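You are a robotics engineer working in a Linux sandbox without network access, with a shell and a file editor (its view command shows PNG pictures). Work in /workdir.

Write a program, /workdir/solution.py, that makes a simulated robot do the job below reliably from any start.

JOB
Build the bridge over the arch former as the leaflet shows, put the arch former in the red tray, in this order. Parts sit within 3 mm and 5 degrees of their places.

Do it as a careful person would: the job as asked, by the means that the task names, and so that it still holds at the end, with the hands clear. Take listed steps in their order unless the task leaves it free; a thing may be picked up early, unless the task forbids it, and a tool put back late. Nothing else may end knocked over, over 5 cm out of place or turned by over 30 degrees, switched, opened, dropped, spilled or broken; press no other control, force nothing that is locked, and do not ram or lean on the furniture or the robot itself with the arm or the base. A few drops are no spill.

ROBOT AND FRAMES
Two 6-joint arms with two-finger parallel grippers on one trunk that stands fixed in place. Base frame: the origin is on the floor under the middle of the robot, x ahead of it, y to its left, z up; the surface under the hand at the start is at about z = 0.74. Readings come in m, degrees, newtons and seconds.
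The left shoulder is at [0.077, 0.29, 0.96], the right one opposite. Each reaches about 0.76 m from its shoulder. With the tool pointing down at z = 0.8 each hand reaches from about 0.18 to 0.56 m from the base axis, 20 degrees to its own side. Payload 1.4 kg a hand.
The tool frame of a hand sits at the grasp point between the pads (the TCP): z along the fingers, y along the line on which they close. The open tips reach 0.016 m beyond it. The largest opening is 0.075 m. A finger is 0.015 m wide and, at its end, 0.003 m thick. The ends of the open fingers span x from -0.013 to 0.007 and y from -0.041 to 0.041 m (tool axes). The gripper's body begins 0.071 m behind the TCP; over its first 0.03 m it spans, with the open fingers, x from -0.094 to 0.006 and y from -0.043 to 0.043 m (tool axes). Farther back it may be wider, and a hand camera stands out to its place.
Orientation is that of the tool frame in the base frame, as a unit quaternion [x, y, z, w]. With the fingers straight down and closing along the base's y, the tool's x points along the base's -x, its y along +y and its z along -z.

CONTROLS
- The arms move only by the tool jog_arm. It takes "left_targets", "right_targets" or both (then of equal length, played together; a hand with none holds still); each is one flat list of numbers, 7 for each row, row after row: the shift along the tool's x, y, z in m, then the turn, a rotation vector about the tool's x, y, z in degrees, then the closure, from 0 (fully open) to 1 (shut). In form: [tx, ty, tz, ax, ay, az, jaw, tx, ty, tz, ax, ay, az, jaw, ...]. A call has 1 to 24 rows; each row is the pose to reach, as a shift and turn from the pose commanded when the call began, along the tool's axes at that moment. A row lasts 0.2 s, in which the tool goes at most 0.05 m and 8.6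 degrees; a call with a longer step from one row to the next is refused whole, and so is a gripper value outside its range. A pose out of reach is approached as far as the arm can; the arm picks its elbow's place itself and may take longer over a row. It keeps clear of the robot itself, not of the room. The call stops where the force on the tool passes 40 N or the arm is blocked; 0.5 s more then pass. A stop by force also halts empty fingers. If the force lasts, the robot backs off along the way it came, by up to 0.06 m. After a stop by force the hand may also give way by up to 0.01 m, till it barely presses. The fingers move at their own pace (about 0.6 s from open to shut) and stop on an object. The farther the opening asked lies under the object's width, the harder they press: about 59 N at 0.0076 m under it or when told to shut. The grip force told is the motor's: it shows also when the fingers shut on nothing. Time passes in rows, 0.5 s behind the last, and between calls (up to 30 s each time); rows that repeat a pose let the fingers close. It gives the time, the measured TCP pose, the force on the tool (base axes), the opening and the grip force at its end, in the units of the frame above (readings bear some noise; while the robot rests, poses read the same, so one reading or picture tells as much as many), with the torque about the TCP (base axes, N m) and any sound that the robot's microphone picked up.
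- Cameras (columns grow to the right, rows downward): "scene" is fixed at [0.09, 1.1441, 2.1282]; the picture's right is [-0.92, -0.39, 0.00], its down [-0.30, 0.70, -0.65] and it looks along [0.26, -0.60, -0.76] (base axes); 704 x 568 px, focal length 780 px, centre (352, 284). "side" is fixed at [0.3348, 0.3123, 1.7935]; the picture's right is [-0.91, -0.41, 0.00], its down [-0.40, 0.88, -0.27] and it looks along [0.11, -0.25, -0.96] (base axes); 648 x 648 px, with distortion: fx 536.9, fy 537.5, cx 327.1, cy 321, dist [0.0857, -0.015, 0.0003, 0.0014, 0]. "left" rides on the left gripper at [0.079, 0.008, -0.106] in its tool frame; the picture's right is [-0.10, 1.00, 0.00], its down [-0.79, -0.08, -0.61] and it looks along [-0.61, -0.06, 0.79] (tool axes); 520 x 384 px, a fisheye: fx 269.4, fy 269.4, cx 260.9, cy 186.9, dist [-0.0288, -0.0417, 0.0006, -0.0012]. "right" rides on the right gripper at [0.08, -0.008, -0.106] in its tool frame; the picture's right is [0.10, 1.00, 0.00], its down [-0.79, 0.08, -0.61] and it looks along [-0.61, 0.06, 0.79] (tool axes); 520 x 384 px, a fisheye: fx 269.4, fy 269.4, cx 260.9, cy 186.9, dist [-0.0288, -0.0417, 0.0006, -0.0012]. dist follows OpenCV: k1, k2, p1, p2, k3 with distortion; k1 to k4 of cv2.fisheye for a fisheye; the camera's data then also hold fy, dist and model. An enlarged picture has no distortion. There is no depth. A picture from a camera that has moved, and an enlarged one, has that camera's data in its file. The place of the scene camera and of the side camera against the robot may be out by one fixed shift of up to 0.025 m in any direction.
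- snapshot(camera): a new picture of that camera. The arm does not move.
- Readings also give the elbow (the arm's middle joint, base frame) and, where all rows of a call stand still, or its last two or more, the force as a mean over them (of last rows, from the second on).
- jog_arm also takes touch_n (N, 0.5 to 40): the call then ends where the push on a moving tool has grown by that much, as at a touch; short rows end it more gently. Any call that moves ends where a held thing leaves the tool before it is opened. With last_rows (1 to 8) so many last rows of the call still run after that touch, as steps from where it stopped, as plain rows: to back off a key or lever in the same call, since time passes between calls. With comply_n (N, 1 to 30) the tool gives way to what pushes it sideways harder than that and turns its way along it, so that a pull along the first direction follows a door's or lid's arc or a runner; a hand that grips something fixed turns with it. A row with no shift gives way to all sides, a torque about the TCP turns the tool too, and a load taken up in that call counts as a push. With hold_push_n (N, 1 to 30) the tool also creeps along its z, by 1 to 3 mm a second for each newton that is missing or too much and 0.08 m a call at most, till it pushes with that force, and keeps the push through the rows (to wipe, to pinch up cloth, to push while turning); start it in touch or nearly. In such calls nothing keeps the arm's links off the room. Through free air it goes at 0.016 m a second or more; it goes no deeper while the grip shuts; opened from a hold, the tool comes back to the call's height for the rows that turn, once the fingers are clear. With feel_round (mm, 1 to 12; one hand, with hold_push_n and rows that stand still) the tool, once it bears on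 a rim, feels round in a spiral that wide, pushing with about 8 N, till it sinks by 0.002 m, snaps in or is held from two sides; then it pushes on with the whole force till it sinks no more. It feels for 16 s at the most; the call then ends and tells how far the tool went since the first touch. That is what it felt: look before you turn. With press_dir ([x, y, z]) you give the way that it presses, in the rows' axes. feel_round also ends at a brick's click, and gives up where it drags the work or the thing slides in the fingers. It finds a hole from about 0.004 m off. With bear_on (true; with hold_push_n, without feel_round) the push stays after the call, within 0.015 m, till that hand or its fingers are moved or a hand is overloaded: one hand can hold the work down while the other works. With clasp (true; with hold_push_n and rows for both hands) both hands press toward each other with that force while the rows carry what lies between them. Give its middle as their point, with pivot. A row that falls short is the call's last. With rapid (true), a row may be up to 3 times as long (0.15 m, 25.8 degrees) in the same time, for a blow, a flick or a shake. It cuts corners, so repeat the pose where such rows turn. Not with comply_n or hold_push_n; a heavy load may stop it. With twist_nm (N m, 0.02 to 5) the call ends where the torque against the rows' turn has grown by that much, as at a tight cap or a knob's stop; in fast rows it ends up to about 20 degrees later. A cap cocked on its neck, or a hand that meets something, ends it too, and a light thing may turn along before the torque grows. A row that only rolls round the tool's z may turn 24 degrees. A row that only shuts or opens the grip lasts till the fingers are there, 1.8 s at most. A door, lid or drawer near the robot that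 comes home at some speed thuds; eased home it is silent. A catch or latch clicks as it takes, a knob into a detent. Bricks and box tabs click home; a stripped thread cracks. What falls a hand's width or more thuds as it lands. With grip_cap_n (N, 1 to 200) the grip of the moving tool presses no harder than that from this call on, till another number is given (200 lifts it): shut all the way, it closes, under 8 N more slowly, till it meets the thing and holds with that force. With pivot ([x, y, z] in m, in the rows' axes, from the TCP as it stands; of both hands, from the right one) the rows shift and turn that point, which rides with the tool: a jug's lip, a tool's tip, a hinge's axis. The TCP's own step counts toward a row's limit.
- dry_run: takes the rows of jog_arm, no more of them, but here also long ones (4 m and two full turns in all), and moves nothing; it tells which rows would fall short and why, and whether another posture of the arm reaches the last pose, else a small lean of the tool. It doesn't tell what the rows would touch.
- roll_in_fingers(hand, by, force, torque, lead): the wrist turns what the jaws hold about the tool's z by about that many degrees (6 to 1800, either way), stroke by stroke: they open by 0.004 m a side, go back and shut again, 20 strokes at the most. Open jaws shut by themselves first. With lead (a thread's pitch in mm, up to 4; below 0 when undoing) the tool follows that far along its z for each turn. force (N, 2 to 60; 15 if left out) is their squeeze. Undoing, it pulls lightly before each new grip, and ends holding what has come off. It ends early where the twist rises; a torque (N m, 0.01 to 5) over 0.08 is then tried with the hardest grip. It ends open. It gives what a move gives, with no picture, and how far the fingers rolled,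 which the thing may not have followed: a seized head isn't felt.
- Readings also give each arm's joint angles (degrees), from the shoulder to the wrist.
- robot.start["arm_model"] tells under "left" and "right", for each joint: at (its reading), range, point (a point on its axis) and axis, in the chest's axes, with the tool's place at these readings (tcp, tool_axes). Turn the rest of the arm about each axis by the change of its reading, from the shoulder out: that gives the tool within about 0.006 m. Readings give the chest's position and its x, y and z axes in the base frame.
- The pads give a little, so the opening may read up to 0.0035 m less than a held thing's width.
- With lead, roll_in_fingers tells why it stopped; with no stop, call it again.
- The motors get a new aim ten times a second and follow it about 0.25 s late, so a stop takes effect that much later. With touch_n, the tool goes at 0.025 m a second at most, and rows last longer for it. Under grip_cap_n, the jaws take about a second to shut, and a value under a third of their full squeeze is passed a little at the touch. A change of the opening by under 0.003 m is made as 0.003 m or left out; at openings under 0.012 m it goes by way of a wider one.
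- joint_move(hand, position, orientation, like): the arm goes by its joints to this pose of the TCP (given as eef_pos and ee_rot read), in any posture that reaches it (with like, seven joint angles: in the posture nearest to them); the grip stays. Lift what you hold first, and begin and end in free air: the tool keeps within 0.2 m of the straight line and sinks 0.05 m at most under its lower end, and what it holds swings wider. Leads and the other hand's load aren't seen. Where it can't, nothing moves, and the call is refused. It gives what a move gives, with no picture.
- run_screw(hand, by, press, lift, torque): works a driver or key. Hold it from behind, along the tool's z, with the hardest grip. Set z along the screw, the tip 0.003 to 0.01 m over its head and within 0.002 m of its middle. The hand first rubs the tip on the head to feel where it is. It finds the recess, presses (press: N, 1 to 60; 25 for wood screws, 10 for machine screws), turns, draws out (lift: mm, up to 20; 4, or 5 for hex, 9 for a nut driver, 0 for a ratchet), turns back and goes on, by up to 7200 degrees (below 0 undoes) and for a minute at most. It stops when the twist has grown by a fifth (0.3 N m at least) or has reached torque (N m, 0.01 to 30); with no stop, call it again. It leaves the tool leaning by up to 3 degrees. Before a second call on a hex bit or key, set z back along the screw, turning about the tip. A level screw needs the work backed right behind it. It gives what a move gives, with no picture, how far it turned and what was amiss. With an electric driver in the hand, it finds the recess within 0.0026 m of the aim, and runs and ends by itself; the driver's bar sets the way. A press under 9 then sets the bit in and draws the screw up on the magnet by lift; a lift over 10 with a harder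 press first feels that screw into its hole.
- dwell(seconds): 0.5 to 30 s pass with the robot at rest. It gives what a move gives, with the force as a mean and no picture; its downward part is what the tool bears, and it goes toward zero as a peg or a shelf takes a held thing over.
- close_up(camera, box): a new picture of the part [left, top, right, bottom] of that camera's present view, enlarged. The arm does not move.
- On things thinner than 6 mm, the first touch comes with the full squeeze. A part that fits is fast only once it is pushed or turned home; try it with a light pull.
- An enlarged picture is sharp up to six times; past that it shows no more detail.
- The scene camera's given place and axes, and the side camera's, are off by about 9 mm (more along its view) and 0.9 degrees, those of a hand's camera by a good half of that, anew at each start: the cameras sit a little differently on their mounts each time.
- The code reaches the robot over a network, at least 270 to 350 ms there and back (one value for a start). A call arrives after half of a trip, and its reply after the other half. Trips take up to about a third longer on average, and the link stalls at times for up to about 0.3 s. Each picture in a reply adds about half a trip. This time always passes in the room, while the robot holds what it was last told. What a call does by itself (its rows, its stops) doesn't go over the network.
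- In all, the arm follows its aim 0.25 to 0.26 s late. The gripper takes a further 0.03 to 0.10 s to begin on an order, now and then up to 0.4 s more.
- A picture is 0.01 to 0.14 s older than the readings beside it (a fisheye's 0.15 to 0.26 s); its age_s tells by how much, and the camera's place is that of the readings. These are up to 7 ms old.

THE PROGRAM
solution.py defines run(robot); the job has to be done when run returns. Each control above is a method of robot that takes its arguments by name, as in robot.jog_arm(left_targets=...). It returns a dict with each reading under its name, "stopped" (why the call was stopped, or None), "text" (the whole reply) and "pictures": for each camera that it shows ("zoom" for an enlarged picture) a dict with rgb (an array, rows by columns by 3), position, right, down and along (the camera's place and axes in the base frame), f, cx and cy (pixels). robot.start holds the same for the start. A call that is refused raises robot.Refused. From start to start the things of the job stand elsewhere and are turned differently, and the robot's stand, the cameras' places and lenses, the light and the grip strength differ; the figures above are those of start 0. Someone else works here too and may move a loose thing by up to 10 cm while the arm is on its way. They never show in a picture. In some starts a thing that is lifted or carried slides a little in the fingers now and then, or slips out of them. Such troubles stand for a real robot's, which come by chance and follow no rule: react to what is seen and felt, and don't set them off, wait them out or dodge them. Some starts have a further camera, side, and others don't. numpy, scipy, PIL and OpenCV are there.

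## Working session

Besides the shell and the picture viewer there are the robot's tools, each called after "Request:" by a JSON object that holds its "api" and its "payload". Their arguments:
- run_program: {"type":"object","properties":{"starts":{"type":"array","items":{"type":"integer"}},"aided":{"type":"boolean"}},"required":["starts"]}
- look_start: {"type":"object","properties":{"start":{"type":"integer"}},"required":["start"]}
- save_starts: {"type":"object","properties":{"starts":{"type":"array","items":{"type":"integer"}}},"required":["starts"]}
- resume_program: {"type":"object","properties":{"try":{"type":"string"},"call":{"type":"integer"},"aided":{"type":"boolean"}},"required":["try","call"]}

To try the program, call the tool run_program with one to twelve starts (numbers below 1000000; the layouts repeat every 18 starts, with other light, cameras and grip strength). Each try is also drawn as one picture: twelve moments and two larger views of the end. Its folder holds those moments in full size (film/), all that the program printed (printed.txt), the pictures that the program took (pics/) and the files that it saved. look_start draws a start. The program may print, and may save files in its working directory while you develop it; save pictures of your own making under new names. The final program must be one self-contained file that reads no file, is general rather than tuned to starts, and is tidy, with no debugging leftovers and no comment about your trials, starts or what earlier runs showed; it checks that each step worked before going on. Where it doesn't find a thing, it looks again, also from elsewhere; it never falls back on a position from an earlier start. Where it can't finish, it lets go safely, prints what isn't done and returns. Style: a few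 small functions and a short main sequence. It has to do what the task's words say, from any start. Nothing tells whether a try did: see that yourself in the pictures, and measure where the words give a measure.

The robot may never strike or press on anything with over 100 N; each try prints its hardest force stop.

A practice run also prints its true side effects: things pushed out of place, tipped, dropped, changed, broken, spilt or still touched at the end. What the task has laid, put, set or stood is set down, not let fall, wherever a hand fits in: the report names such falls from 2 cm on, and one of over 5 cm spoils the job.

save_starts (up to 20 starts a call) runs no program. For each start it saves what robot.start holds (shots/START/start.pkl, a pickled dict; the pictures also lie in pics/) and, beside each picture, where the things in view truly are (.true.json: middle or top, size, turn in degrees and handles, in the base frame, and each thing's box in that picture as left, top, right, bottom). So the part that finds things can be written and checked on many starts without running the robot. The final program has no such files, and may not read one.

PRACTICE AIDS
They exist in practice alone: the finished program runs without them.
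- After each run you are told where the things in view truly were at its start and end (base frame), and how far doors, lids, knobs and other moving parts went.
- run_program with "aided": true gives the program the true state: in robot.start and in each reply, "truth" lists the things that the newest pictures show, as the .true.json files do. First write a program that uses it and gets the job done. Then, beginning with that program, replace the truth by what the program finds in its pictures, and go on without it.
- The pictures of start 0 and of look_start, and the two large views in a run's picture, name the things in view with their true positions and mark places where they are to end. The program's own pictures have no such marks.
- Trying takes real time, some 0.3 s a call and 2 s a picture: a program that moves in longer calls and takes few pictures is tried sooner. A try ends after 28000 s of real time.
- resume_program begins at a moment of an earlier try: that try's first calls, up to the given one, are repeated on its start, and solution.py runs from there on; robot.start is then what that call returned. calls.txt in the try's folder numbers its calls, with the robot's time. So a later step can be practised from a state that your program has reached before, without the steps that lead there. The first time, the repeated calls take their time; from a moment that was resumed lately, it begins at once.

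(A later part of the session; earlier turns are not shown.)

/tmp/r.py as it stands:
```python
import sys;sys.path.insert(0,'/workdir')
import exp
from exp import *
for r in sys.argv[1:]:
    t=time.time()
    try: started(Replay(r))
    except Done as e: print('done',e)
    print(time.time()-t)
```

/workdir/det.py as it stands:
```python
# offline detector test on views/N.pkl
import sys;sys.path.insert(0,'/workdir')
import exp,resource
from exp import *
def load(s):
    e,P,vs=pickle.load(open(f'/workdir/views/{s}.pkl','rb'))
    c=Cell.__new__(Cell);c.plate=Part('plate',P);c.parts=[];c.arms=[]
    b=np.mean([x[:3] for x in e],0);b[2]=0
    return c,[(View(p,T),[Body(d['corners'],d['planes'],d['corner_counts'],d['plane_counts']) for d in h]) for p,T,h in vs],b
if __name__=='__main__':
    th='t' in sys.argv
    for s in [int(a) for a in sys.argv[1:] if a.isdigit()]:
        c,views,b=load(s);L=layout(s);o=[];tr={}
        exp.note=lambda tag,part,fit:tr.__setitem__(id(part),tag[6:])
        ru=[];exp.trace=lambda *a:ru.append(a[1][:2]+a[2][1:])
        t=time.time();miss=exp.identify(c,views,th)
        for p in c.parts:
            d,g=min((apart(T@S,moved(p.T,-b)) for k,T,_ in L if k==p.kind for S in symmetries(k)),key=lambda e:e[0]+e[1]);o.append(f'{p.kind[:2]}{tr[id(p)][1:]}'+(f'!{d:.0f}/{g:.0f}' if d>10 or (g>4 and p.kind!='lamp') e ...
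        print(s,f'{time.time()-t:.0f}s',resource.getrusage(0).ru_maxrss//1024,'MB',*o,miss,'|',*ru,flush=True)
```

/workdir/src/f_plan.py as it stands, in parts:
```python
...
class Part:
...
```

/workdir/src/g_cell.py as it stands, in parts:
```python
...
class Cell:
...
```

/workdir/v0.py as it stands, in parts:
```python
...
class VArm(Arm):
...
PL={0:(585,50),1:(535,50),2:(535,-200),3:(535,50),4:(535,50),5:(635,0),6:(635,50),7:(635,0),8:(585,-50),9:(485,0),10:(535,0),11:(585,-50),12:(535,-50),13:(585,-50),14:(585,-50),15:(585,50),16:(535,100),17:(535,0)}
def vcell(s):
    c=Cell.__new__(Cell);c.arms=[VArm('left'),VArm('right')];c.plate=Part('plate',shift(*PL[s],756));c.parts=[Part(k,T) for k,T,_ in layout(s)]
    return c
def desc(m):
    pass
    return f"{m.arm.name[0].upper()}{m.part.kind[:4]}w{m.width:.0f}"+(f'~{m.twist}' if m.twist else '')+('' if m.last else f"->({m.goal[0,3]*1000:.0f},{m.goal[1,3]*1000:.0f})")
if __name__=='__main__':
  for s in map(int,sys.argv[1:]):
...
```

Request:
{"api": "run_program", "payload": {"starts": [80,81,82,83,84,85,86,87,88,89]}}

```text
start 80: the program ran to its end; ended at 123 s after 71 calls; force stops 0; side effects: none; picture: runs/021_start80/film.png
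truly, at the start (base frame, m): abutment block middle [0.444, -0.207, 0.764], turned 97.0 degrees; abutment block middle [0.366, -0.333, 0.764], turned 21.0 degrees; arch stone middle [0.478, 0.22, 0.753], turned -176.0 degrees; arch stone middle [0.419, 0.465, 0.753], turned 176.0 degrees; arch stone middle [0.366, 0.269, 0.753], turned -92.0 degrees; arch stone middle [0.543, 0.372, 0.753], turned -40.0 degrees; arch stone middle [0.364, 0.195, 0.753], turned 178.0 degrees; arch stone middle [0.578, 0.18, 0.753], turned 129.0 degrees; keystone middle [0.675, 0.043, 0.753], turned 36.0 degrees; bridge pier middle [0.45, -0.389, 0.772], turned -79.0 degrees; bridge pier middle [0.364, -0.466, 0.772], turned -116.0 degrees; road deck middle [0.375, -0.059, 0.749], turned -89.0 degrees; model lamp post middle [0.364, -0.231, 0.77], turned -93.0 degrees; arch former middle [0.564, -0.153, 0.786], turned -152.0 degrees; red tray top [0.59, -0.385, 0.744], turned -90.0 degrees; red tray middle [0.59, -0.385, 0.752], turned -90.0 degrees
truly, at the end (base frame, m): abutment block middle [0.444, -0.207, 0.764], turned 97.0 degrees; abutment block middle [0.366, -0.333, 0.764], turned 21.0 degrees; arch stone middle [0.478, 0.22, 0.753], turned -176.0 degrees; arch stone middle [0.419, 0.465, 0.753], turned 176.0 degrees; arch stone middle [0.366, 0.269, 0.753], turned -92.0 degrees; arch stone middle [0.543, 0.372, 0.753], turned -40.0 degrees; arch stone middle [0.364, 0.195, 0.753], turned 178.0 degrees; arch stone middle [0.578, 0.18, 0.753], turned 129.0 degrees; keystone middle [0.675, 0.043, 0.753], turned 36.0 degrees; bridge pier middle [0.45, -0.389, 0.772], turned -79.0 degrees; bridge pier middle [0.364, -0.466, 0.772], turned -116.0 degrees; road deck middle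 [0.375, -0.059, 0.749], turned -89.0 degrees; model lamp post middle [0.364, -0.231, 0.77], turned -93.0 degrees; arch former middle [0.564, -0.153, 0.786], turned -152.0 degrees; red tray top [0.59, -0.385, 0.744], turned -90.0 degrees; red tray middle [0.59, -0.385, 0.752], turned -90.0 degrees

start 81: the program ran to its end; ended at 121 s after 72 calls; force stops 0; side effects: none; picture: runs/021_start81/film.png
truly, at the start (base frame, m): abutment block middle [0.303, -0.242, 0.764], turned -97.0 degrees; abutment block middle [0.233, -0.34, 0.764], turned 91.0 degrees; arch stone middle [0.336, 0.262, 0.753], turned 43.0 degrees; arch stone middle [0.242, 0.194, 0.753], turned 124.0 degrees; arch stone middle [0.367, 0.349, 0.753], turned -161.0 degrees; arch stone middle [0.309, 0.143, 0.753], turned -103.0 degrees; arch stone middle [0.533, 0.435, 0.753], turned -112.0 degrees; arch stone middle [0.434, 0.467, 0.753], turned 76.0 degrees; keystone middle [0.525, 0.272, 0.753], turned 0.0 degrees; bridge pier middle [0.32, -0.446, 0.772], turned 53.0 degrees; bridge pier middle [0.364, -0.321, 0.772], turned -45.0 degrees; road deck middle [0.291, -0.043, 0.749], turned -66.0 degrees; model lamp post middle [0.331, -0.375, 0.77], turned -164.0 degrees; arch former middle [0.53, 0.099, 0.786], turned 41.0 degrees; red tray top [0.49, -0.335, 0.744], turned -90.0 degrees; red tray middle [0.49, -0.335, 0.752], turned -90.0 degrees
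truly, at the end (base frame, m): abutment block middle [0.303, -0.242, 0.764], turned -97.0 degrees; abutment block middle [0.233, -0.34, 0.764], turned 91.0 degrees; arch stone middle [0.336, 0.262, 0.753], turned 43.0 degrees; arch stone middle [0.242, 0.194, 0.753], turned 124.0 degrees; arch stone middle [0.367, 0.349, 0.753], turned -161.0 degrees; arch stone middle [0.309, 0.143, 0.753], turned -103.0 degrees; arch stone middle [0.533, 0.435, 0.753], turned -112.0 degrees; arch stone middle [0.434, 0.467, 0.753], turned 76.0 degrees; keystone middle [0.525, 0.272, 0.753], turned 0.0 degrees; bridge pier middle [0.32, -0.446, 0.772], turned 53.0 degrees; bridge pier middle [0.364, -0.321, 0.772], turned -45.0 degrees; road deck middle [0.291, -0.043, 0.749], turned -66.0 degrees; model lamp post middle [0.331, -0.375, 0.77], turned -164.0 degrees; arch former middle [0.53, 0.099, 0.786], turned 41.0 degrees; red tray top [0.49, -0.335, 0.744], turned -90.0 degrees; red tray middle [0.49, -0.335, 0.752], turned -90.0 degrees

start 82: the program ran to its end; ended at 121 s after 71 calls; force stops 0; side effects: none; picture: runs/021_start82/film.png
truly, at the start (base frame, m): abutment block middle [0.307, -0.256, 0.764], turned -8.0 degrees; abutment block middle [0.296, -0.382, 0.764], turned 113.0 degrees; arch stone middle [0.481, 0.377, 0.753], turned -151.0 degrees; arch stone middle [0.442, 0.224, 0.753], turned -96.0 degrees; arch stone middle [0.395, 0.307, 0.753], turned -134.0 degrees; arch stone middle [0.55, 0.328, 0.753], turned 134.0 degrees; arch stone middle [0.294, 0.216, 0.753], turned -8.0 degrees; arch stone middle [0.313, 0.439, 0.753], turned 175.0 degrees; keystone middle [0.449, 0.499, 0.753], turned 101.0 degrees; bridge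 pier middle [0.64, -0.172, 0.772], turned -14.0 degrees; bridge pier middle [0.404, -0.193, 0.772], turned 135.0 degrees; road deck middle [0.365, 0.016, 0.749], turned -108.0 degrees; model lamp post middle [0.373, -0.439, 0.77], turned 52.0 degrees; arch former middle [0.596, 0.11, 0.783], turned -74.0 degrees; red tray top [0.54, -0.335, 0.744], turned -90.0 degrees; red tray middle [0.54, -0.335, 0.752], turned -90.0 degrees
truly, at the end (base frame, m): abutment block middle [0.307, -0.256, 0.764], turned -8.0 degrees; abutment block middle [0.296, -0.382, 0.764], turned 113.0 degrees; arch stone middle [0.481, 0.377, 0.753], turned -151.0 degrees; arch stone middle [0.442, 0.224, 0.753], turned -96.0 degrees; arch stone middle [0.395, 0.307, 0.753], turned -134.0 degrees; arch stone middle [0.55, 0.328, 0.753], turned 134.0 degrees; arch stone middle [0.294, 0.216, 0.753], turned -8.0 degrees; arch stone middle [0.313, 0.439, 0.753], turned 175.0 degrees; keystone middle [0.449, 0.499, 0.753], turned 101.0 degrees; bridge pier middle [0.64, -0.172, 0.772], turned -14.0 degrees; bridge pier middle [0.404, -0.193, 0.772], turned 135.0 degrees; road deck middle [0.365, 0.016, 0.749], turned -108.0 degrees; model lamp post middle [0.373, -0.439, 0.77], turned 52.0 degrees; arch former middle [0.596, 0.11, 0.783], turned -74.0 degrees; red tray top [0.54, -0.335, 0.744], turned -90.0 degrees; red tray middle [0.54, -0.335, 0.752], turned -90.0 degrees

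start 83: the program ran to its end; ended at 120 s after 73 calls; force stops 0; side effects: none; picture: runs/021_start83/film.png
truly, at the start (base frame, m): abutment block middle [0.373, -0.353, 0.764], turned 7.0 degrees; abutment block middle [0.447, -0.255, 0.764], turned 81.0 degrees; arch stone middle [0.492, 0.264, 0.753], turned 73.0 degrees; arch stone middle [0.454, 0.091, 0.753], turned 166.0 degrees; arch stone middle [0.686, 0.212, 0.753], turned 18.0 degrees; arch stone middle [0.396, 0.342, 0.753], turned 172.0 degrees; arch stone middle [0.551, 0.394, 0.753], turned 90.0 degrees; arch stone middle [0.532, 0.198, 0.753], turned -46.0 degrees; keystone middle [0.44, -0.095, 0.753], turned -37.0 degrees; bridge pier middle [0.321, -0.155, 0.772], turned -175.0 degrees; bridge pier middle [0.348, -0.276, 0.772], turned -17.0 degrees; road deck middle [0.375, -0.05, 0.749], turned -90.0 degrees; model lamp post middle [0.346, -0.453, 0.77], turned -32.0 degrees; arch former middle [0.589, 0.024, 0.786], turned -15.0 degrees; red tray top [0.59, -0.385, 0.744], turned -90.0 degrees; red tray middle [0.59, -0.385, 0.752], turned -90.0 degrees
truly, at the end (base frame, m): abutment block middle [0.373, -0.353, 0.764], turned 7.0 degrees; abutment block middle [0.447, -0.255, 0.764], turned 81.0 degrees; arch stone middle [0.492, 0.264, 0.753], turned 73.0 degrees; arch stone middle [0.454, 0.091, 0.753], turned 166.0 degrees; arch stone middle [0.686, 0.212, 0.753], turned 18.0 degrees; arch stone middle [0.396, 0.342, 0.753], turned 172.0 degrees; arch stone middle [0.551, 0.394, 0.753], turned 90.0 degrees; arch stone middle [0.532, 0.198, 0.753], turned -46.0 degrees; keystone middle [0.44, -0.095, 0.753], turned -37.0 degrees; bridge pier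 middle [0.321, -0.155, 0.772], turned -175.0 degrees; bridge pier middle [0.348, -0.276, 0.772], turned -17.0 degrees; road deck middle [0.375, -0.05, 0.749], turned -90.0 degrees; model lamp post middle [0.346, -0.453, 0.77], turned -32.0 degrees; arch former middle [0.589, 0.024, 0.786], turned -15.0 degrees; red tray top [0.59, -0.385, 0.744], turned -90.0 degrees; red tray middle [0.59, -0.385, 0.752], turned -90.0 degrees

start 84: the program ran to its end; ended at 116 s after 73 calls; force stops 0; side effects: none; picture: runs/021_start84/film.png
truly, at the start (base frame, m): abutment block middle [0.32, -0.486, 0.764], turned 118.0 degrees; abutment block middle [0.314, -0.297, 0.764], turned 72.0 degrees; arch stone middle [0.401, 0.238, 0.753], turned -146.0 degrees; arch stone middle [0.62, 0.328, 0.753], turned 163.0 degrees; arch stone middle [0.371, 0.127, 0.753], turned 154.0 degrees; arch stone middle [0.378, -0.027, 0.753], turned -30.0 degrees; arch stone middle [0.408, 0.317, 0.753], turned -130.0 degrees; arch stone middle [0.574, 0.226, 0.753], turned 136.0 degrees; keystone middle [0.295, 0.363, 0.753], turned 37.0 degrees; bridge pier middle [0.408, -0.139, 0.772], turned 63.0 degrees; bridge pier middle [0.282, -0.188, 0.772], turned -32.0 degrees; road deck middle [0.298, 0.013, 0.749], turned -89.0 degrees; model lamp post middle [0.404, -0.193, 0.77], turned 110.0 degrees; arch former middle [0.567, -0.109, 0.786], turned -164.0 degrees; red tray top [0.502, -0.374, 0.744], turned 120.0 degrees; red tray middle [0.502, -0.374, 0.752], turned 120.0 degrees
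truly, at the end (base frame, m): abutment block middle [0.32, -0.486, 0.764], turned 118.0 degrees; abutment block middle [0.314, -0.297, 0.764], turned 72.0 degrees; arch stone middle [0.401, 0.238, 0.753], turned -146.0 degrees; arch stone middle [0.62, 0.328, 0.753], turned 163.0 degrees; arch stone middle [0.371, 0.127, 0.753], turned 154.0 degrees; arch stone middle [0.378, -0.027, 0.753], turned -30.0 degrees; arch stone middle [0.408, 0.317, 0.753], turned -130.0 degrees; arch stone middle [0.574, 0.226, 0.753], turned 136.0 degrees; keystone middle [0.295, 0.363, 0.753], turned 37.0 degrees; bridge pier middle [0.408, -0.139, 0.772], turned 63.0 degrees; bridge pier middle [0.282, -0.188, 0.772], turned -32.0 degrees; road deck middle [0.298, 0.013, 0.749], turned -89.0 degrees; model lamp post middle [0.404, -0.193, 0.77], turned 110.0 degrees; arch former middle [0.567, -0.109, 0.786], turned -164.0 degrees; red tray top [0.502, -0.374, 0.744], turned 120.0 degrees; red tray middle [0.502, -0.374, 0.752], turned 120.0 degrees

start 85: the program ran to its end; ended at 117 s after 71 calls; force stops 0; side effects: none; picture: runs/021_start85/film.png
truly, at the start (base frame, m): abutment block middle [0.359, -0.332, 0.764], turned 64.0 degrees; abutment block middle [0.483, -0.525, 0.764], turned 16.0 degrees; arch stone middle [0.607, 0.283, 0.753], turned 128.0 degrees; arch stone middle [0.361, 0.217, 0.753], turned 73.0 degrees; arch stone middle [0.622, 0.172, 0.753], turned 87.0 degrees; arch stone middle [0.667, 0.113, 0.753], turned -31.0 degrees; arch stone middle [0.396, 0.108, 0.753], turned 128.0 degrees; arch stone middle [0.515, 0.275, 0.753], turned 172.0 degrees; keystone middle [0.379, 0.3, 0.753], turned 129.0 degrees; bridge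 pier middle [0.447, -0.349, 0.772], turned -170.0 degrees; bridge pier middle [0.585, -0.242, 0.772], turned 103.0 degrees; road deck middle [0.347, -0.082, 0.749], turned -90.0 degrees; model lamp post middle [0.475, -0.286, 0.77], turned -130.0 degrees; arch former middle [0.418, -0.138, 0.785], turned -112.0 degrees; red tray top [0.59, -0.385, 0.744], turned -90.0 degrees; red tray middle [0.59, -0.385, 0.752], turned -90.0 degrees
truly, at the end (base frame, m): abutment block middle [0.359, -0.332, 0.764], turned 64.0 degrees; abutment block middle [0.483, -0.525, 0.764], turned 16.0 degrees; arch stone middle [0.607, 0.283, 0.753], turned 128.0 degrees; arch stone middle [0.361, 0.217, 0.753], turned 73.0 degrees; arch stone middle [0.622, 0.172, 0.753], turned 87.0 degrees; arch stone middle [0.667, 0.113, 0.753], turned -31.0 degrees; arch stone middle [0.396, 0.108, 0.753], turned 128.0 degrees; arch stone middle [0.515, 0.275, 0.753], turned 172.0 degrees; keystone middle [0.379, 0.3, 0.753], turned 129.0 degrees; bridge pier middle [0.447, -0.349, 0.772], turned -170.0 degrees; bridge pier middle [0.585, -0.242, 0.772], turned 103.0 degrees; road deck middle [0.347, -0.082, 0.749], turned -90.0 degrees; model lamp post middle [0.475, -0.286, 0.77], turned -130.0 degrees; arch former middle [0.418, -0.138, 0.785], turned -112.0 degrees; red tray top [0.59, -0.385, 0.744], turned -90.0 degrees; red tray middle [0.59, -0.385, 0.752], turned -90.0 degrees

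start 86: the program ran to its end; ended at 118 s after 76 calls; force stops 0; side effects: none; picture: runs/021_start86/film.png
truly, at the start (base frame, m): abutment block middle [0.431, -0.379, 0.764], turned -124.0 degrees; abutment block middle [0.362, -0.516, 0.764], turned -103.0 degrees; arch stone middle [0.534, 0.256, 0.753], turned -106.0 degrees; arch stone middle [0.443, 0.279, 0.753], turned 6.0 degrees; arch stone middle [0.479, 0.147, 0.753], turned -147.0 degrees; arch stone middle [0.467, 0.399, 0.753], turned 161.0 degrees; arch stone middle [0.607, 0.139, 0.753], turned 17.0 degrees; arch stone middle [0.625, 0.22, 0.753], turned -64.0 degrees; keystone middle [0.329, 0.155, 0.753], turned -106.0 degrees; bridge pier middle [0.461, -0.252, 0.772], turned 154.0 degrees; bridge pier middle [0.366, -0.298, 0.772], turned 63.0 degrees; road deck middle [0.365, -0.099, 0.749], turned -94.0 degrees; model lamp post middle [0.532, -0.222, 0.77], turned 126.0 degrees; arch former middle [0.517, 0.025, 0.786], turned -178.0 degrees; red tray top [0.59, -0.385, 0.744], turned -90.0 degrees; red tray middle [0.59, -0.385, 0.752], turned -90.0 degrees
truly, at the end (base frame, m): abutment block middle [0.431, -0.379, 0.764], turned -124.0 degrees; abutment block middle [0.362, -0.516, 0.764], turned -103.0 degrees; arch stone middle [0.534, 0.256, 0.753], turned -106.0 degrees; arch stone middle [0.443, 0.279, 0.753], turned 6.0 degrees; arch stone middle [0.479, 0.147, 0.753], turned -147.0 degrees; arch stone middle [0.467, 0.399, 0.753], turned 161.0 degrees; arch stone middle [0.607, 0.139, 0.753], turned 17.0 degrees; arch stone middle [0.625, 0.22, 0.753], turned -64.0 degrees; keystone middle [0.329, 0.155, 0.753], turned -106.0 degrees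; bridge pier middle [0.461, -0.252, 0.772], turned 154.0 degrees; bridge pier middle [0.366, -0.298, 0.772], turned 63.0 degrees; road deck middle [0.365, -0.099, 0.749], turned -94.0 degrees; model lamp post middle [0.532, -0.222, 0.77], turned 126.0 degrees; arch former middle [0.517, 0.025, 0.786], turned -178.0 degrees; red tray top [0.59, -0.385, 0.744], turned -90.0 degrees; red tray middle [0.59, -0.385, 0.752], turned -90.0 degrees

start 87: the program ran to its end; ended at 119 s after 75 calls; force stops 0; side effects: none; picture: runs/021_start87/film.png
truly, at the start (base frame, m): abutment block middle [0.392, -0.176, 0.764], turned 125.0 degrees; abutment block middle [0.403, -0.367, 0.764], turned -129.0 degrees; arch stone middle [0.428, 0.367, 0.753], turned 20.0 degrees; arch stone middle [0.454, 0.159, 0.753], turned -74.0 degrees; arch stone middle [0.54, 0.509, 0.753], turned -61.0 degrees; arch stone middle [0.691, 0.355, 0.753], turned 139.0 degrees; arch stone middle [0.511, 0.304, 0.753], turned 18.0 degrees; arch stone middle [0.459, 0.476, 0.753], turned -126.0 degrees; keystone middle [0.363, 0.261, 0.753], turned -123.0 degrees; bridge pier middle [0.337, -0.281, 0.772], turned 61.0 degrees; bridge pier middle [0.466, -0.179, 0.772], turned -1.0 degrees; road deck middle [0.351, 0.05, 0.749], turned 102.0 degrees; model lamp post middle [0.321, -0.341, 0.77], turned -32.0 degrees; arch former middle [0.538, -0.021, 0.786], turned 129.0 degrees; red tray top [0.59, -0.285, 0.744], turned -90.0 degrees; red tray middle [0.59, -0.285, 0.752], turned -90.0 degrees
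truly, at the end (base frame, m): abutment block middle [0.392, -0.176, 0.764], turned 125.0 degrees; abutment block middle [0.403, -0.367, 0.764], turned -129.0 degrees; arch stone middle [0.428, 0.367, 0.753], turned 20.0 degrees; arch stone middle [0.454, 0.159, 0.753], turned -74.0 degrees; arch stone middle [0.54, 0.509, 0.753], turned -61.0 degrees; arch stone middle [0.691, 0.355, 0.753], turned 139.0 degrees; arch stone middle [0.511, 0.304, 0.753], turned 18.0 degrees; arch stone middle [0.459, 0.476, 0.753], turned -126.0 degrees; keystone middle [0.363, 0.261, 0.753], turned -123.0 degrees; bridge pier middle [0.337, -0.281, 0.772], turned 61.0 degrees; bridge pier middle [0.466, -0.179, 0.772], turned -1.0 degrees; road deck middle [0.351, 0.05, 0.749], turned 102.0 degrees; model lamp post middle [0.321, -0.341, 0.77], turned -32.0 degrees; arch former middle [0.538, -0.021, 0.786], turned 129.0 degrees; red tray top [0.59, -0.285, 0.744], turned -90.0 degrees; red tray middle [0.59, -0.285, 0.752], turned -90.0 degrees

start 88: the program ran to its end; ended at 115 s after 71 calls; force stops 0; side effects: none; picture: runs/021_start88/film.png
truly, at the start (base frame, m): abutment block middle [0.465, -0.092, 0.764], turned -161.0 degrees; abutment block middle [0.381, -0.176, 0.764], turned 47.0 degrees; arch stone middle [0.658, 0.11, 0.753], turned 126.0 degrees; arch stone middle [0.599, 0.249, 0.753], turned -69.0 degrees; arch stone middle [0.362, 0.294, 0.753], turned 36.0 degrees; arch stone middle [0.532, 0.319, 0.753], turned 140.0 degrees; arch stone middle [0.306, 0.373, 0.753], turned 103.0 degrees; arch stone middle [0.591, 0.405, 0.753], turned -39.0 degrees; keystone middle [0.427, 0.339, 0.753], turned -176.0 degrees;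 bridge pier middle [0.415, -0.27, 0.772], turned -32.0 degrees; bridge pier middle [0.29, -0.161, 0.772], turned -22.0 degrees; road deck middle [0.325, 0.086, 0.749], turned -64.0 degrees; model lamp post middle [0.342, -0.295, 0.77], turned 145.0 degrees; arch former middle [0.513, 0.006, 0.786], turned -180.0 degrees; red tray top [0.54, -0.235, 0.744], turned -90.0 degrees; red tray middle [0.54, -0.235, 0.752], turned -90.0 degrees
truly, at the end (base frame, m): abutment block middle [0.465, -0.092, 0.764], turned -161.0 degrees; abutment block middle [0.381, -0.176, 0.764], turned 47.0 degrees; arch stone middle [0.658, 0.11, 0.753], turned 126.0 degrees; arch stone middle [0.599, 0.249, 0.753], turned -69.0 degrees; arch stone middle [0.362, 0.294, 0.753], turned 36.0 degrees; arch stone middle [0.532, 0.319, 0.753], turned 140.0 degrees; arch stone middle [0.306, 0.373, 0.753], turned 103.0 degrees; arch stone middle [0.591, 0.405, 0.753], turned -39.0 degrees; keystone middle [0.427, 0.339, 0.753], turned -176.0 degrees; bridge pier middle [0.415, -0.27, 0.772], turned -32.0 degrees; bridge pier middle [0.29, -0.161, 0.772], turned -22.0 degrees; road deck middle [0.325, 0.086, 0.749], turned -64.0 degrees; model lamp post middle [0.342, -0.295, 0.77], turned 145.0 degrees; arch former middle [0.513, 0.006, 0.786], turned -180.0 degrees; red tray top [0.54, -0.235, 0.744], turned -90.0 degrees; red tray middle [0.54, -0.235, 0.752], turned -90.0 degrees

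start 89: the program ran to its end; ended at 118 s after 68 calls; force stops 0; side effects: none; picture: runs/021_start89/film.png
truly, at the start (base frame, m): abutment block middle [0.394, -0.312, 0.764], turned -119.0 degrees; abutment block middle [0.318, -0.45, 0.764], turned -124.0 degrees; arch stone middle [0.602, 0.211, 0.753], turned 169.0 degrees; arch stone middle [0.493, 0.439, 0.753], turned 6.0 degrees; arch stone middle [0.38, 0.155, 0.753], turned 118.0 degrees; arch stone middle [0.314, 0.237, 0.753], turned -97.0 degrees; arch stone middle [0.371, 0.011, 0.753], turned -178.0 degrees; arch stone middle [0.445, 0.348, 0.753], turned -101.0 degrees; keystone middle [0.596, 0.304, 0.753], turned 114.0 degrees; bridge pier middle [0.393, -0.381, 0.772], turned -92.0 degrees; bridge pier middle [0.339, -0.184, 0.772], turned 157.0 degrees; road deck middle [0.309, 0.013, 0.749], turned -89.0 degrees; model lamp post middle [0.577, -0.178, 0.77], turned 51.0 degrees; arch former middle [0.502, 0.063, 0.786], turned -116.0 degrees; red tray top [0.54, -0.335, 0.744], turned -90.0 degrees; red tray middle [0.54, -0.335, 0.752], turned -90.0 degrees
truly, at the end (base frame, m): abutment block middle [0.394, -0.312, 0.764], turned -119.0 degrees; abutment block middle [0.318, -0.45, 0.764], turned -124.0 degrees; arch stone middle [0.602, 0.211, 0.753], turned 169.0 degrees; arch stone middle [0.493, 0.439, 0.753], turned 6.0 degrees; arch stone middle [0.38, 0.155, 0.753], turned 118.0 degrees; arch stone middle [0.314, 0.237, 0.753], turned -97.0 degrees; arch stone middle [0.371, 0.011, 0.753], turned -178.0 degrees; arch stone middle [0.445, 0.348, 0.753], turned -101.0 degrees; keystone middle [0.596, 0.304, 0.753], turned 114.0 degrees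; bridge pier middle [0.393, -0.381, 0.772], turned -92.0 degrees; bridge pier middle [0.339, -0.184, 0.772], turned 157.0 degrees; road deck middle [0.309, 0.013, 0.749], turned -89.0 degrees; model lamp post middle [0.577, -0.178, 0.77], turned 51.0 degrees; arch former middle [0.502, 0.063, 0.786], turned -116.0 degrees; red tray top [0.54, -0.335, 0.744], turned -90.0 degrees; red tray middle [0.54, -0.335, 0.752], turned -90.0 degrees
```

```bash
cd /workdir; export OMP_NUM_THREADS=1 OPENBLAS_NUM_THREADS=1
for s in 80 81 82 83 84 85 86 87 88 89; do grep -E 'SURV|MISS|Trouble|Error' runs/021_start$s/log.txt | sed -E 's/ +/ /g; s/ (tray|deck|form|abut|pier|keys|ston) [0-6]\/[0-3]//g' | cut -c1-260; grep -E 'found|runner' runs/021_start$s/log.txt | awk '{if($2=="runner-up")printf "(%s%s) ",substr($3,1,2),substr($4,2); else if($4<0.68)printf "%s%s ",substr($5,1,2),substr($4,2)}'; echo; done
(python3 /tmp/r.py 019_start2 019_start7 020_start72 020_start73 | grep SURV | cut -c1-75) & python3 /tmp/r.py 020_start75 020_start76 020_start77 020_start78 | grep SURV | cut -c1-75; wait; ls cells
```

```text
[71] SURVEY plate [581. -50.] trim [-12. 2. -4.] [ 3. -1. -0.] tray 7/0 lamp 3/9
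(ab.36) pi.67 (pi.43) (ke.28) (st.30) 
[72] SURVEY plate [480. -1.] trim [ 9. -3. 1.] [-16. 2. 4.] lamp 2/3
(ab.32) (pi.41) (ke.13) (st.43) 
[71] SURVEY plate [531. 0.] trim [-11. -1. 2.] [-4. -0. 2.] tray 7/1 form 15/14 lamp 5/1
(ab.36) (pi.40) (ke.15) (st.32) la.64 (la.24) 
[73] SURVEY plate [580. -51.] trim [ 2. -0. -2.] [ 4. -2. -1.] deck 8/1 form 8/1 pier 7/0 ston 7/10 lamp 2/9
pl.67 (ab.31) (pi.37) (ke.10) (st.22) 
[73] SURVEY plate [529. 1.] trim [-22. -2. -2.] [-8. 2. 3.] form 8/1 abut 7/0 abut 7/1 lamp 2/1
ab.65 (ab.38) (pi.41) (ke.16) (st.22) (la.22) 
[71] SURVEY plate [582. -50.] trim [-6. -3. -2.] [-6. 3. 1.] form 7/11 lamp 3/8
fo.67 (ab.30) (pi.40) (ke.27) (st.00) 
[76] SURVEY plate [581. -51.] trim [ 3. -2. 0.] [-4. 2. 1.] tray 7/1 pier 8/0 lamp 1/6
pl.61 pl.63 (de.20) ab.66 ab.62 (ab.38) pi.67 (pi.34) (ke.15) (st.28) la.67 (la.39) 
[75] SURVEY plate [582. 51.] trim [-2. -1. -0.] [-3. -1. 6.] ston 9/2 lamp 2/6
pl.58 pl.55 (ab.30) pi.66 (pi.45) (ke.18) (st.31) la.59 
[71] SURVEY plate [534. 100.] trim [-8. -4. -1.] [ 3. 7. 10.] tray 10/0 form 8/1 ston 19/2 lamp 6/9
pl.65 ab.65 (ab.28) (pi.42) (ke.18) st.55 (st.46) la.60 
[68] SURVEY plate [532. 1.] trim [-8. 3. 1.] [-2. 7. 0.] tray 7/1 keys 2/4 lamp 3/7
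pl.64 ab.60 (ab.32) (pi.37) (ke.25) (st.23) la.66 
[74] SURVEY plate [530.  50.] trim [ 9. -4. -2.] [-28.  -2.   6.] tray 4/1 
[74] SURVEY plate [531.  50.] trim [-18.  -4.   3.] [-4.  5.  5.] tray 7/1 
[77] SURVEY plate [632.  -1.] trim [ 7. -4. -4.] [-20.  -1.   5.] tray 5/1 
[71] SURVEY plate [630.  50.] trim [-1. -1. -1.] [-2.  1.  2.] tray 7/0 dec
[81] SURVEY plate [ 530. -201.] trim [-18.   1.   7.] [ 4. -6. -2.] tray 6/
[71] SURVEY plate [632.  51.] trim [14. -3. -4.] [3. 6. 3.] tray 5/1 deck 2
[71] SURVEY plate [583.  52.] trim [-4. -1.  3.] [-1.  1.  5.] tray 4/1 dec
[76] SURVEY plate [531.  50.] trim [20.  2. -7.] [-2.  7.  2.] tray 8/1 dec
0.pkl
1.pkl
10.pkl
11.pkl
12.pkl
13.pkl
14.pkl
15.pkl
16.pkl
17.pkl
2.pkl
3.pkl
4.pkl
5.pkl
6.pkl
7.pkl
8.pkl
9.pkl
```

```bash
cd /workdir; export OMP_NUM_THREADS=1 OPENBLAS_NUM_THREADS=1; python3 - <<'E'
p='v0.py';s=open(p).read()
a=s.index('def vcell');b=s.index('def desc')
s=s[:a]+'''def vcell(s):
    e,P,parts=pickle.load(open(f'/workdir/cells/{s}.pkl','rb'))
    c=Cell.__new__(Cell);c.arms=[VArm('left'),VArm('right')];c.plate=Part('plate',P);c.parts=[Part(k,T) for k,T in parts]
    for a,x in zip(c.arms,e):a.errors=x
    PL[s]=tuple((P[:2,3]*1000-np.mean(e,0)[:2]).round().astype(int).tolist())
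    return c
'''+s[b:]
open(p,'w').write(s)
E
(timeout 570 python3 v0.py 0 1 2 3 4 5 6 7 8 > /tmp/p1.txt 2>&1 &  timeout 570 python3 v0.py 9 10 11 12 13 14 15 16 17 > /tmp/p2.txt 2>&1; wait); cat /tmp/p1.txt /tmp/p2.txt
```

```text
0 (583, 52) 18 7s Lformw22d30 Rabutw44->(353,-191) Labutw44t3u30 Rabutw44t5u13 Lstonw44->(361,-179) Rstonw44d54 Lstonw44u36 Lstonw44->(361,-179) Rstonw44t2d54 Lstonw44t2u30 Lstonw44t6u25 Lstonw44t4d42 Lkeysw44t12d27 Rpierw26->(357,-183) Lpierw26d24 Rpierw26d30 Ldeckw50t2u36 Llampw14d42
1 (531, 50) 15 6s Lformw40d18 Rabutw44->(303,-188) Labutw44t3u7 Rabutw44t3u7 Rstonw44u30 Lstonw44u36 Rstonw44d42 Lstonw44d12 Lstonw44d30 Lstonw44d0 Lkeysw44d24 Lpierw26d18 Rpierw26d18 Ldeckw50u12 Rlampw14u42
2 (530, -201) 17 6s WRstonw44->(533,41) Rformw40d0 Rabutw44t3u7 Rabutw44t3d3 Rstonw44u36 Rstonw44d0 Rstonw44u18 Lstonw44->(397,37) Rstonw44d6 Rstonw44d12 Lstonw31->(377,29) Rstonw44d6 Rkeysw44d24 Rpierw26d18 Rpierw26d6 Rdeckw50d0 Rlampw14d12
3 (530, 50) 17 6s Lformw22d42 Rabutw44->(284,-7) Labutw44t3d3 Rabutw44t3d36 Lstonw44->(272,-15) Rstonw44d54 Lstonw44u36 Lstonw44t6d19 Lstonw44d12 Lstonw44d30 Lstonw44d18 Lkeysw44d24 Rpierw26->(268,-39) Lpierw26d6 Rpierw44d54 Ldeckw50u12 Llampw14d42
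4 (531, 50) 17 6s Rformw40->(310,-212) Rformw40d42 Labutw44t3d18 Rabutw44t3d12 Lstonw44->(290,-104) Rstonw44d30 Lstonw44u36 Lstonw44->(290,-104) Rstonw44d36 Lstonw44u18 Lstonw44t2d36 Lstonw44u18 Lkeysw44t6d25 Lpierw44d36 Rpierw26d18 Ldeckw50u24 Rlampw14u42
5 (632, -1) 19 7s Rformw40->(385,-359) Rformw40->(417,-319) Rformw22d36 Rabutw44->(401,-247) Labutw44t9d43 Rabutw44->(373,-427) Rabutw44t17d50 Rstonw44t22u37 Lstonw44t12u38 Lstonw44->(473,-35) Rstonw44t22d52 Lstonw44t12d49 Lstonw44t22d41 Lstonw31^10d40 Lkeysw31^12d48 Lpierw26d42 Rpierw26d42 Ldeckw50t14u38 Llampw14d48
6 (630, 50) 18 7s WRpierw26->(398,-94) Lformw40->(550,366) Lformw22d30 Labutw44t9d49 Rabutw44t13d44 Lstonw44->(378,26) Rstonw44t10d66 Lstonw44t12u38 Lstonw44->(378,18) Rstonw44t16d56 Lstonw44t14u28 Lstonw44t18u30 Lstonw44t14d44 Lkeysw44t22d32 Lpierw26d30 Rpierw26d36 Ldeckw50t16u34 Rlampw14d54
7 (632, 51) 17 7s Rformw40~-18->(548,-183) Rformw22d42 Rabutw44->(448,-183) Labutw44t9d37 Rabutw44t13u27 Rstonw44t14u38 Lstonw44t12u38 Lstonw44->(480,33) Rstonw44t12d61 Lstonw44t12u27 Lstonw44t18d40 Lstonw44t16d34 Lkeysw44t20d31 Lpierw26d30 Rpierw26d36 Ldeckw50t14u33 Llampw14d42
8 (581, -50) 19 9s WLstonw44->(507,162) WLkeysw31->(595,206) Rformw40d48 Rabutw44->(415,154) Labutw44t5u30 Rabutw44t3d3 Rstonw44u18 Lstonw44t2u48 Rstonw44t10d12 Lstonw44t2d60 Lstonw44->(399,166) Rstonw44t2d42 Lstonw44t10d49 Lkeysw44->(399,166) Rkeysw44t10d26 Rpierw26d48 Rpierw26d18 Rdeckw50t4u24 Rlampw14u48
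9 (480, -1) 15 6s Lformw40d12 Rabutw44->(332,46) Labutw44t3d3 Rabutw44t3d3 Rstonw44u30 Lstonw44u36 Lstonw44t2d18 Lstonw44d6 Lstonw44d18 Lstonw44d12 Lkeysw44d18 Rpierw26d42 Rpierw26d6 Ldeckw50d12 Rlampw14d24
10 (531, 0) 16 6s Lformw22d36 Rabutw44->(292,68) Labutw44t3u12 Rabutw44t3d7 Rstonw44u6 Lstonw44u36 Lstonw44->(280,100) Rstonw44d30 Lstonw44d30 Lstonw44t4d36 Lstonw44d36 Lkeysw44t8d25 Lpierw44d30 Rpierw44d30 Ldeckw50u18 Rlampw14d30
11 (580, -51) 17 7s Lformw40d54 Rabutw44->(347,123) Labutw44t3u24 Rabutw44t3u7 Rstonw44u30 Lstonw44u42 Lstonw44->(327,143) Rstonw44u24 Lstonw44d54 Lstonw44->(399,147) Rstonw44t2d42 Lstonw44^8d60 Rkeysw44t10d26 Lpierw26d30 Rpierw26d18 Rdeckw50t2u30 Rlampw14u48
12 (529, 1) 16 6s Rformw40d36 Rabutw44->(375,78) Labutw44t3u7 Rabutw44t3d7 Rstonw44u36 Lstonw44u36 Lstonw44->(375,70) Rstonw44d30 Lstonw44u30 Lstonw44t8d37 Lstonw44t2d42 Lkeysw44t12d27 Lpierw26d30 Rpierw26d12 Rdeckw50d36 Rlampw14d30
13 (582, -50) 18 9s Rformw22d24 Rabutw44->(421,-44) Labutw44t3u30 Rabutw44t5d5 Rstonw44t2u30 Lstonw44u48 Lstonw44->(421,28) Rstonw44t4u24 Lstonw44d60 Lstonw44->(401,120) Rstonw44t6d36 Lstonw31^10d35 Lkeysw44->(401,128) Rkeysw44t12d27 Rpierw26d48 Rpierw26d18 Rdeckw50t4u30 Rlampw14d36
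14 (581, -51) 17 7s Rformw40d54 Rabutw44->(337,83) Labutw44t3u24 Rabutw44t3u7 Rstonw44t2u18 Lstonw44u42 Lstonw44->(413,103) Rstonw44d54 Lstonw44d54 Lstonw44->(413,103) Rstonw44t6d36 Lstonw31^10d35 Rkeysw44t12d27 Rpierw26d48 Rpierw26d18 Rdeckw50t4u30 Rlampw14d36
15 (582, 51) 17 7s Lformw40->(333,414) Lformw40u42 Labutw44t3d24 Rabutw44t3u30 Lstonw44->(365,-170) Rstonw44u48 Lstonw44u36 Lstonw44->(421,106) Rstonw44d60 Lstonw44u36 Lstonw44t8d37 Lstonw31^8d25 Lkeysw44t12d27 Lpierw26d48 Rpierw26d30 Ldeckw50t6u19 Rlampw14d48
16 (534, 100) 17 7s WLstonw44->(362,209) Rformw40d48 Labutw44t3u18 Rabutw44t3u24 Lstonw44->(258,-19) Rstonw44d36 Lstonw44u36 Lstonw44t4d18 Lstonw44d12 Lstonw44d30 Lstonw31->(346,269) Lstonw44d18 Lkeysw44d24 Lpierw26d24 Rpierw26d24 Ldeckw50u12 Rlampw14d42
17 (532, 1) 15 6s Rformw40d30 Rabutw44->(400,-48) Labutw44t3d7 Rabutw44t3d7 Rstonw44u24 Lstonw44u36 Rstonw44d24 Lstonw44u18 Lstonw44t4d36 Lstonw44d36 Lkeysw44t8d25 Lpierw26d30 Rpierw26d12 Ldeckw50u18 Rlampw14u30
```

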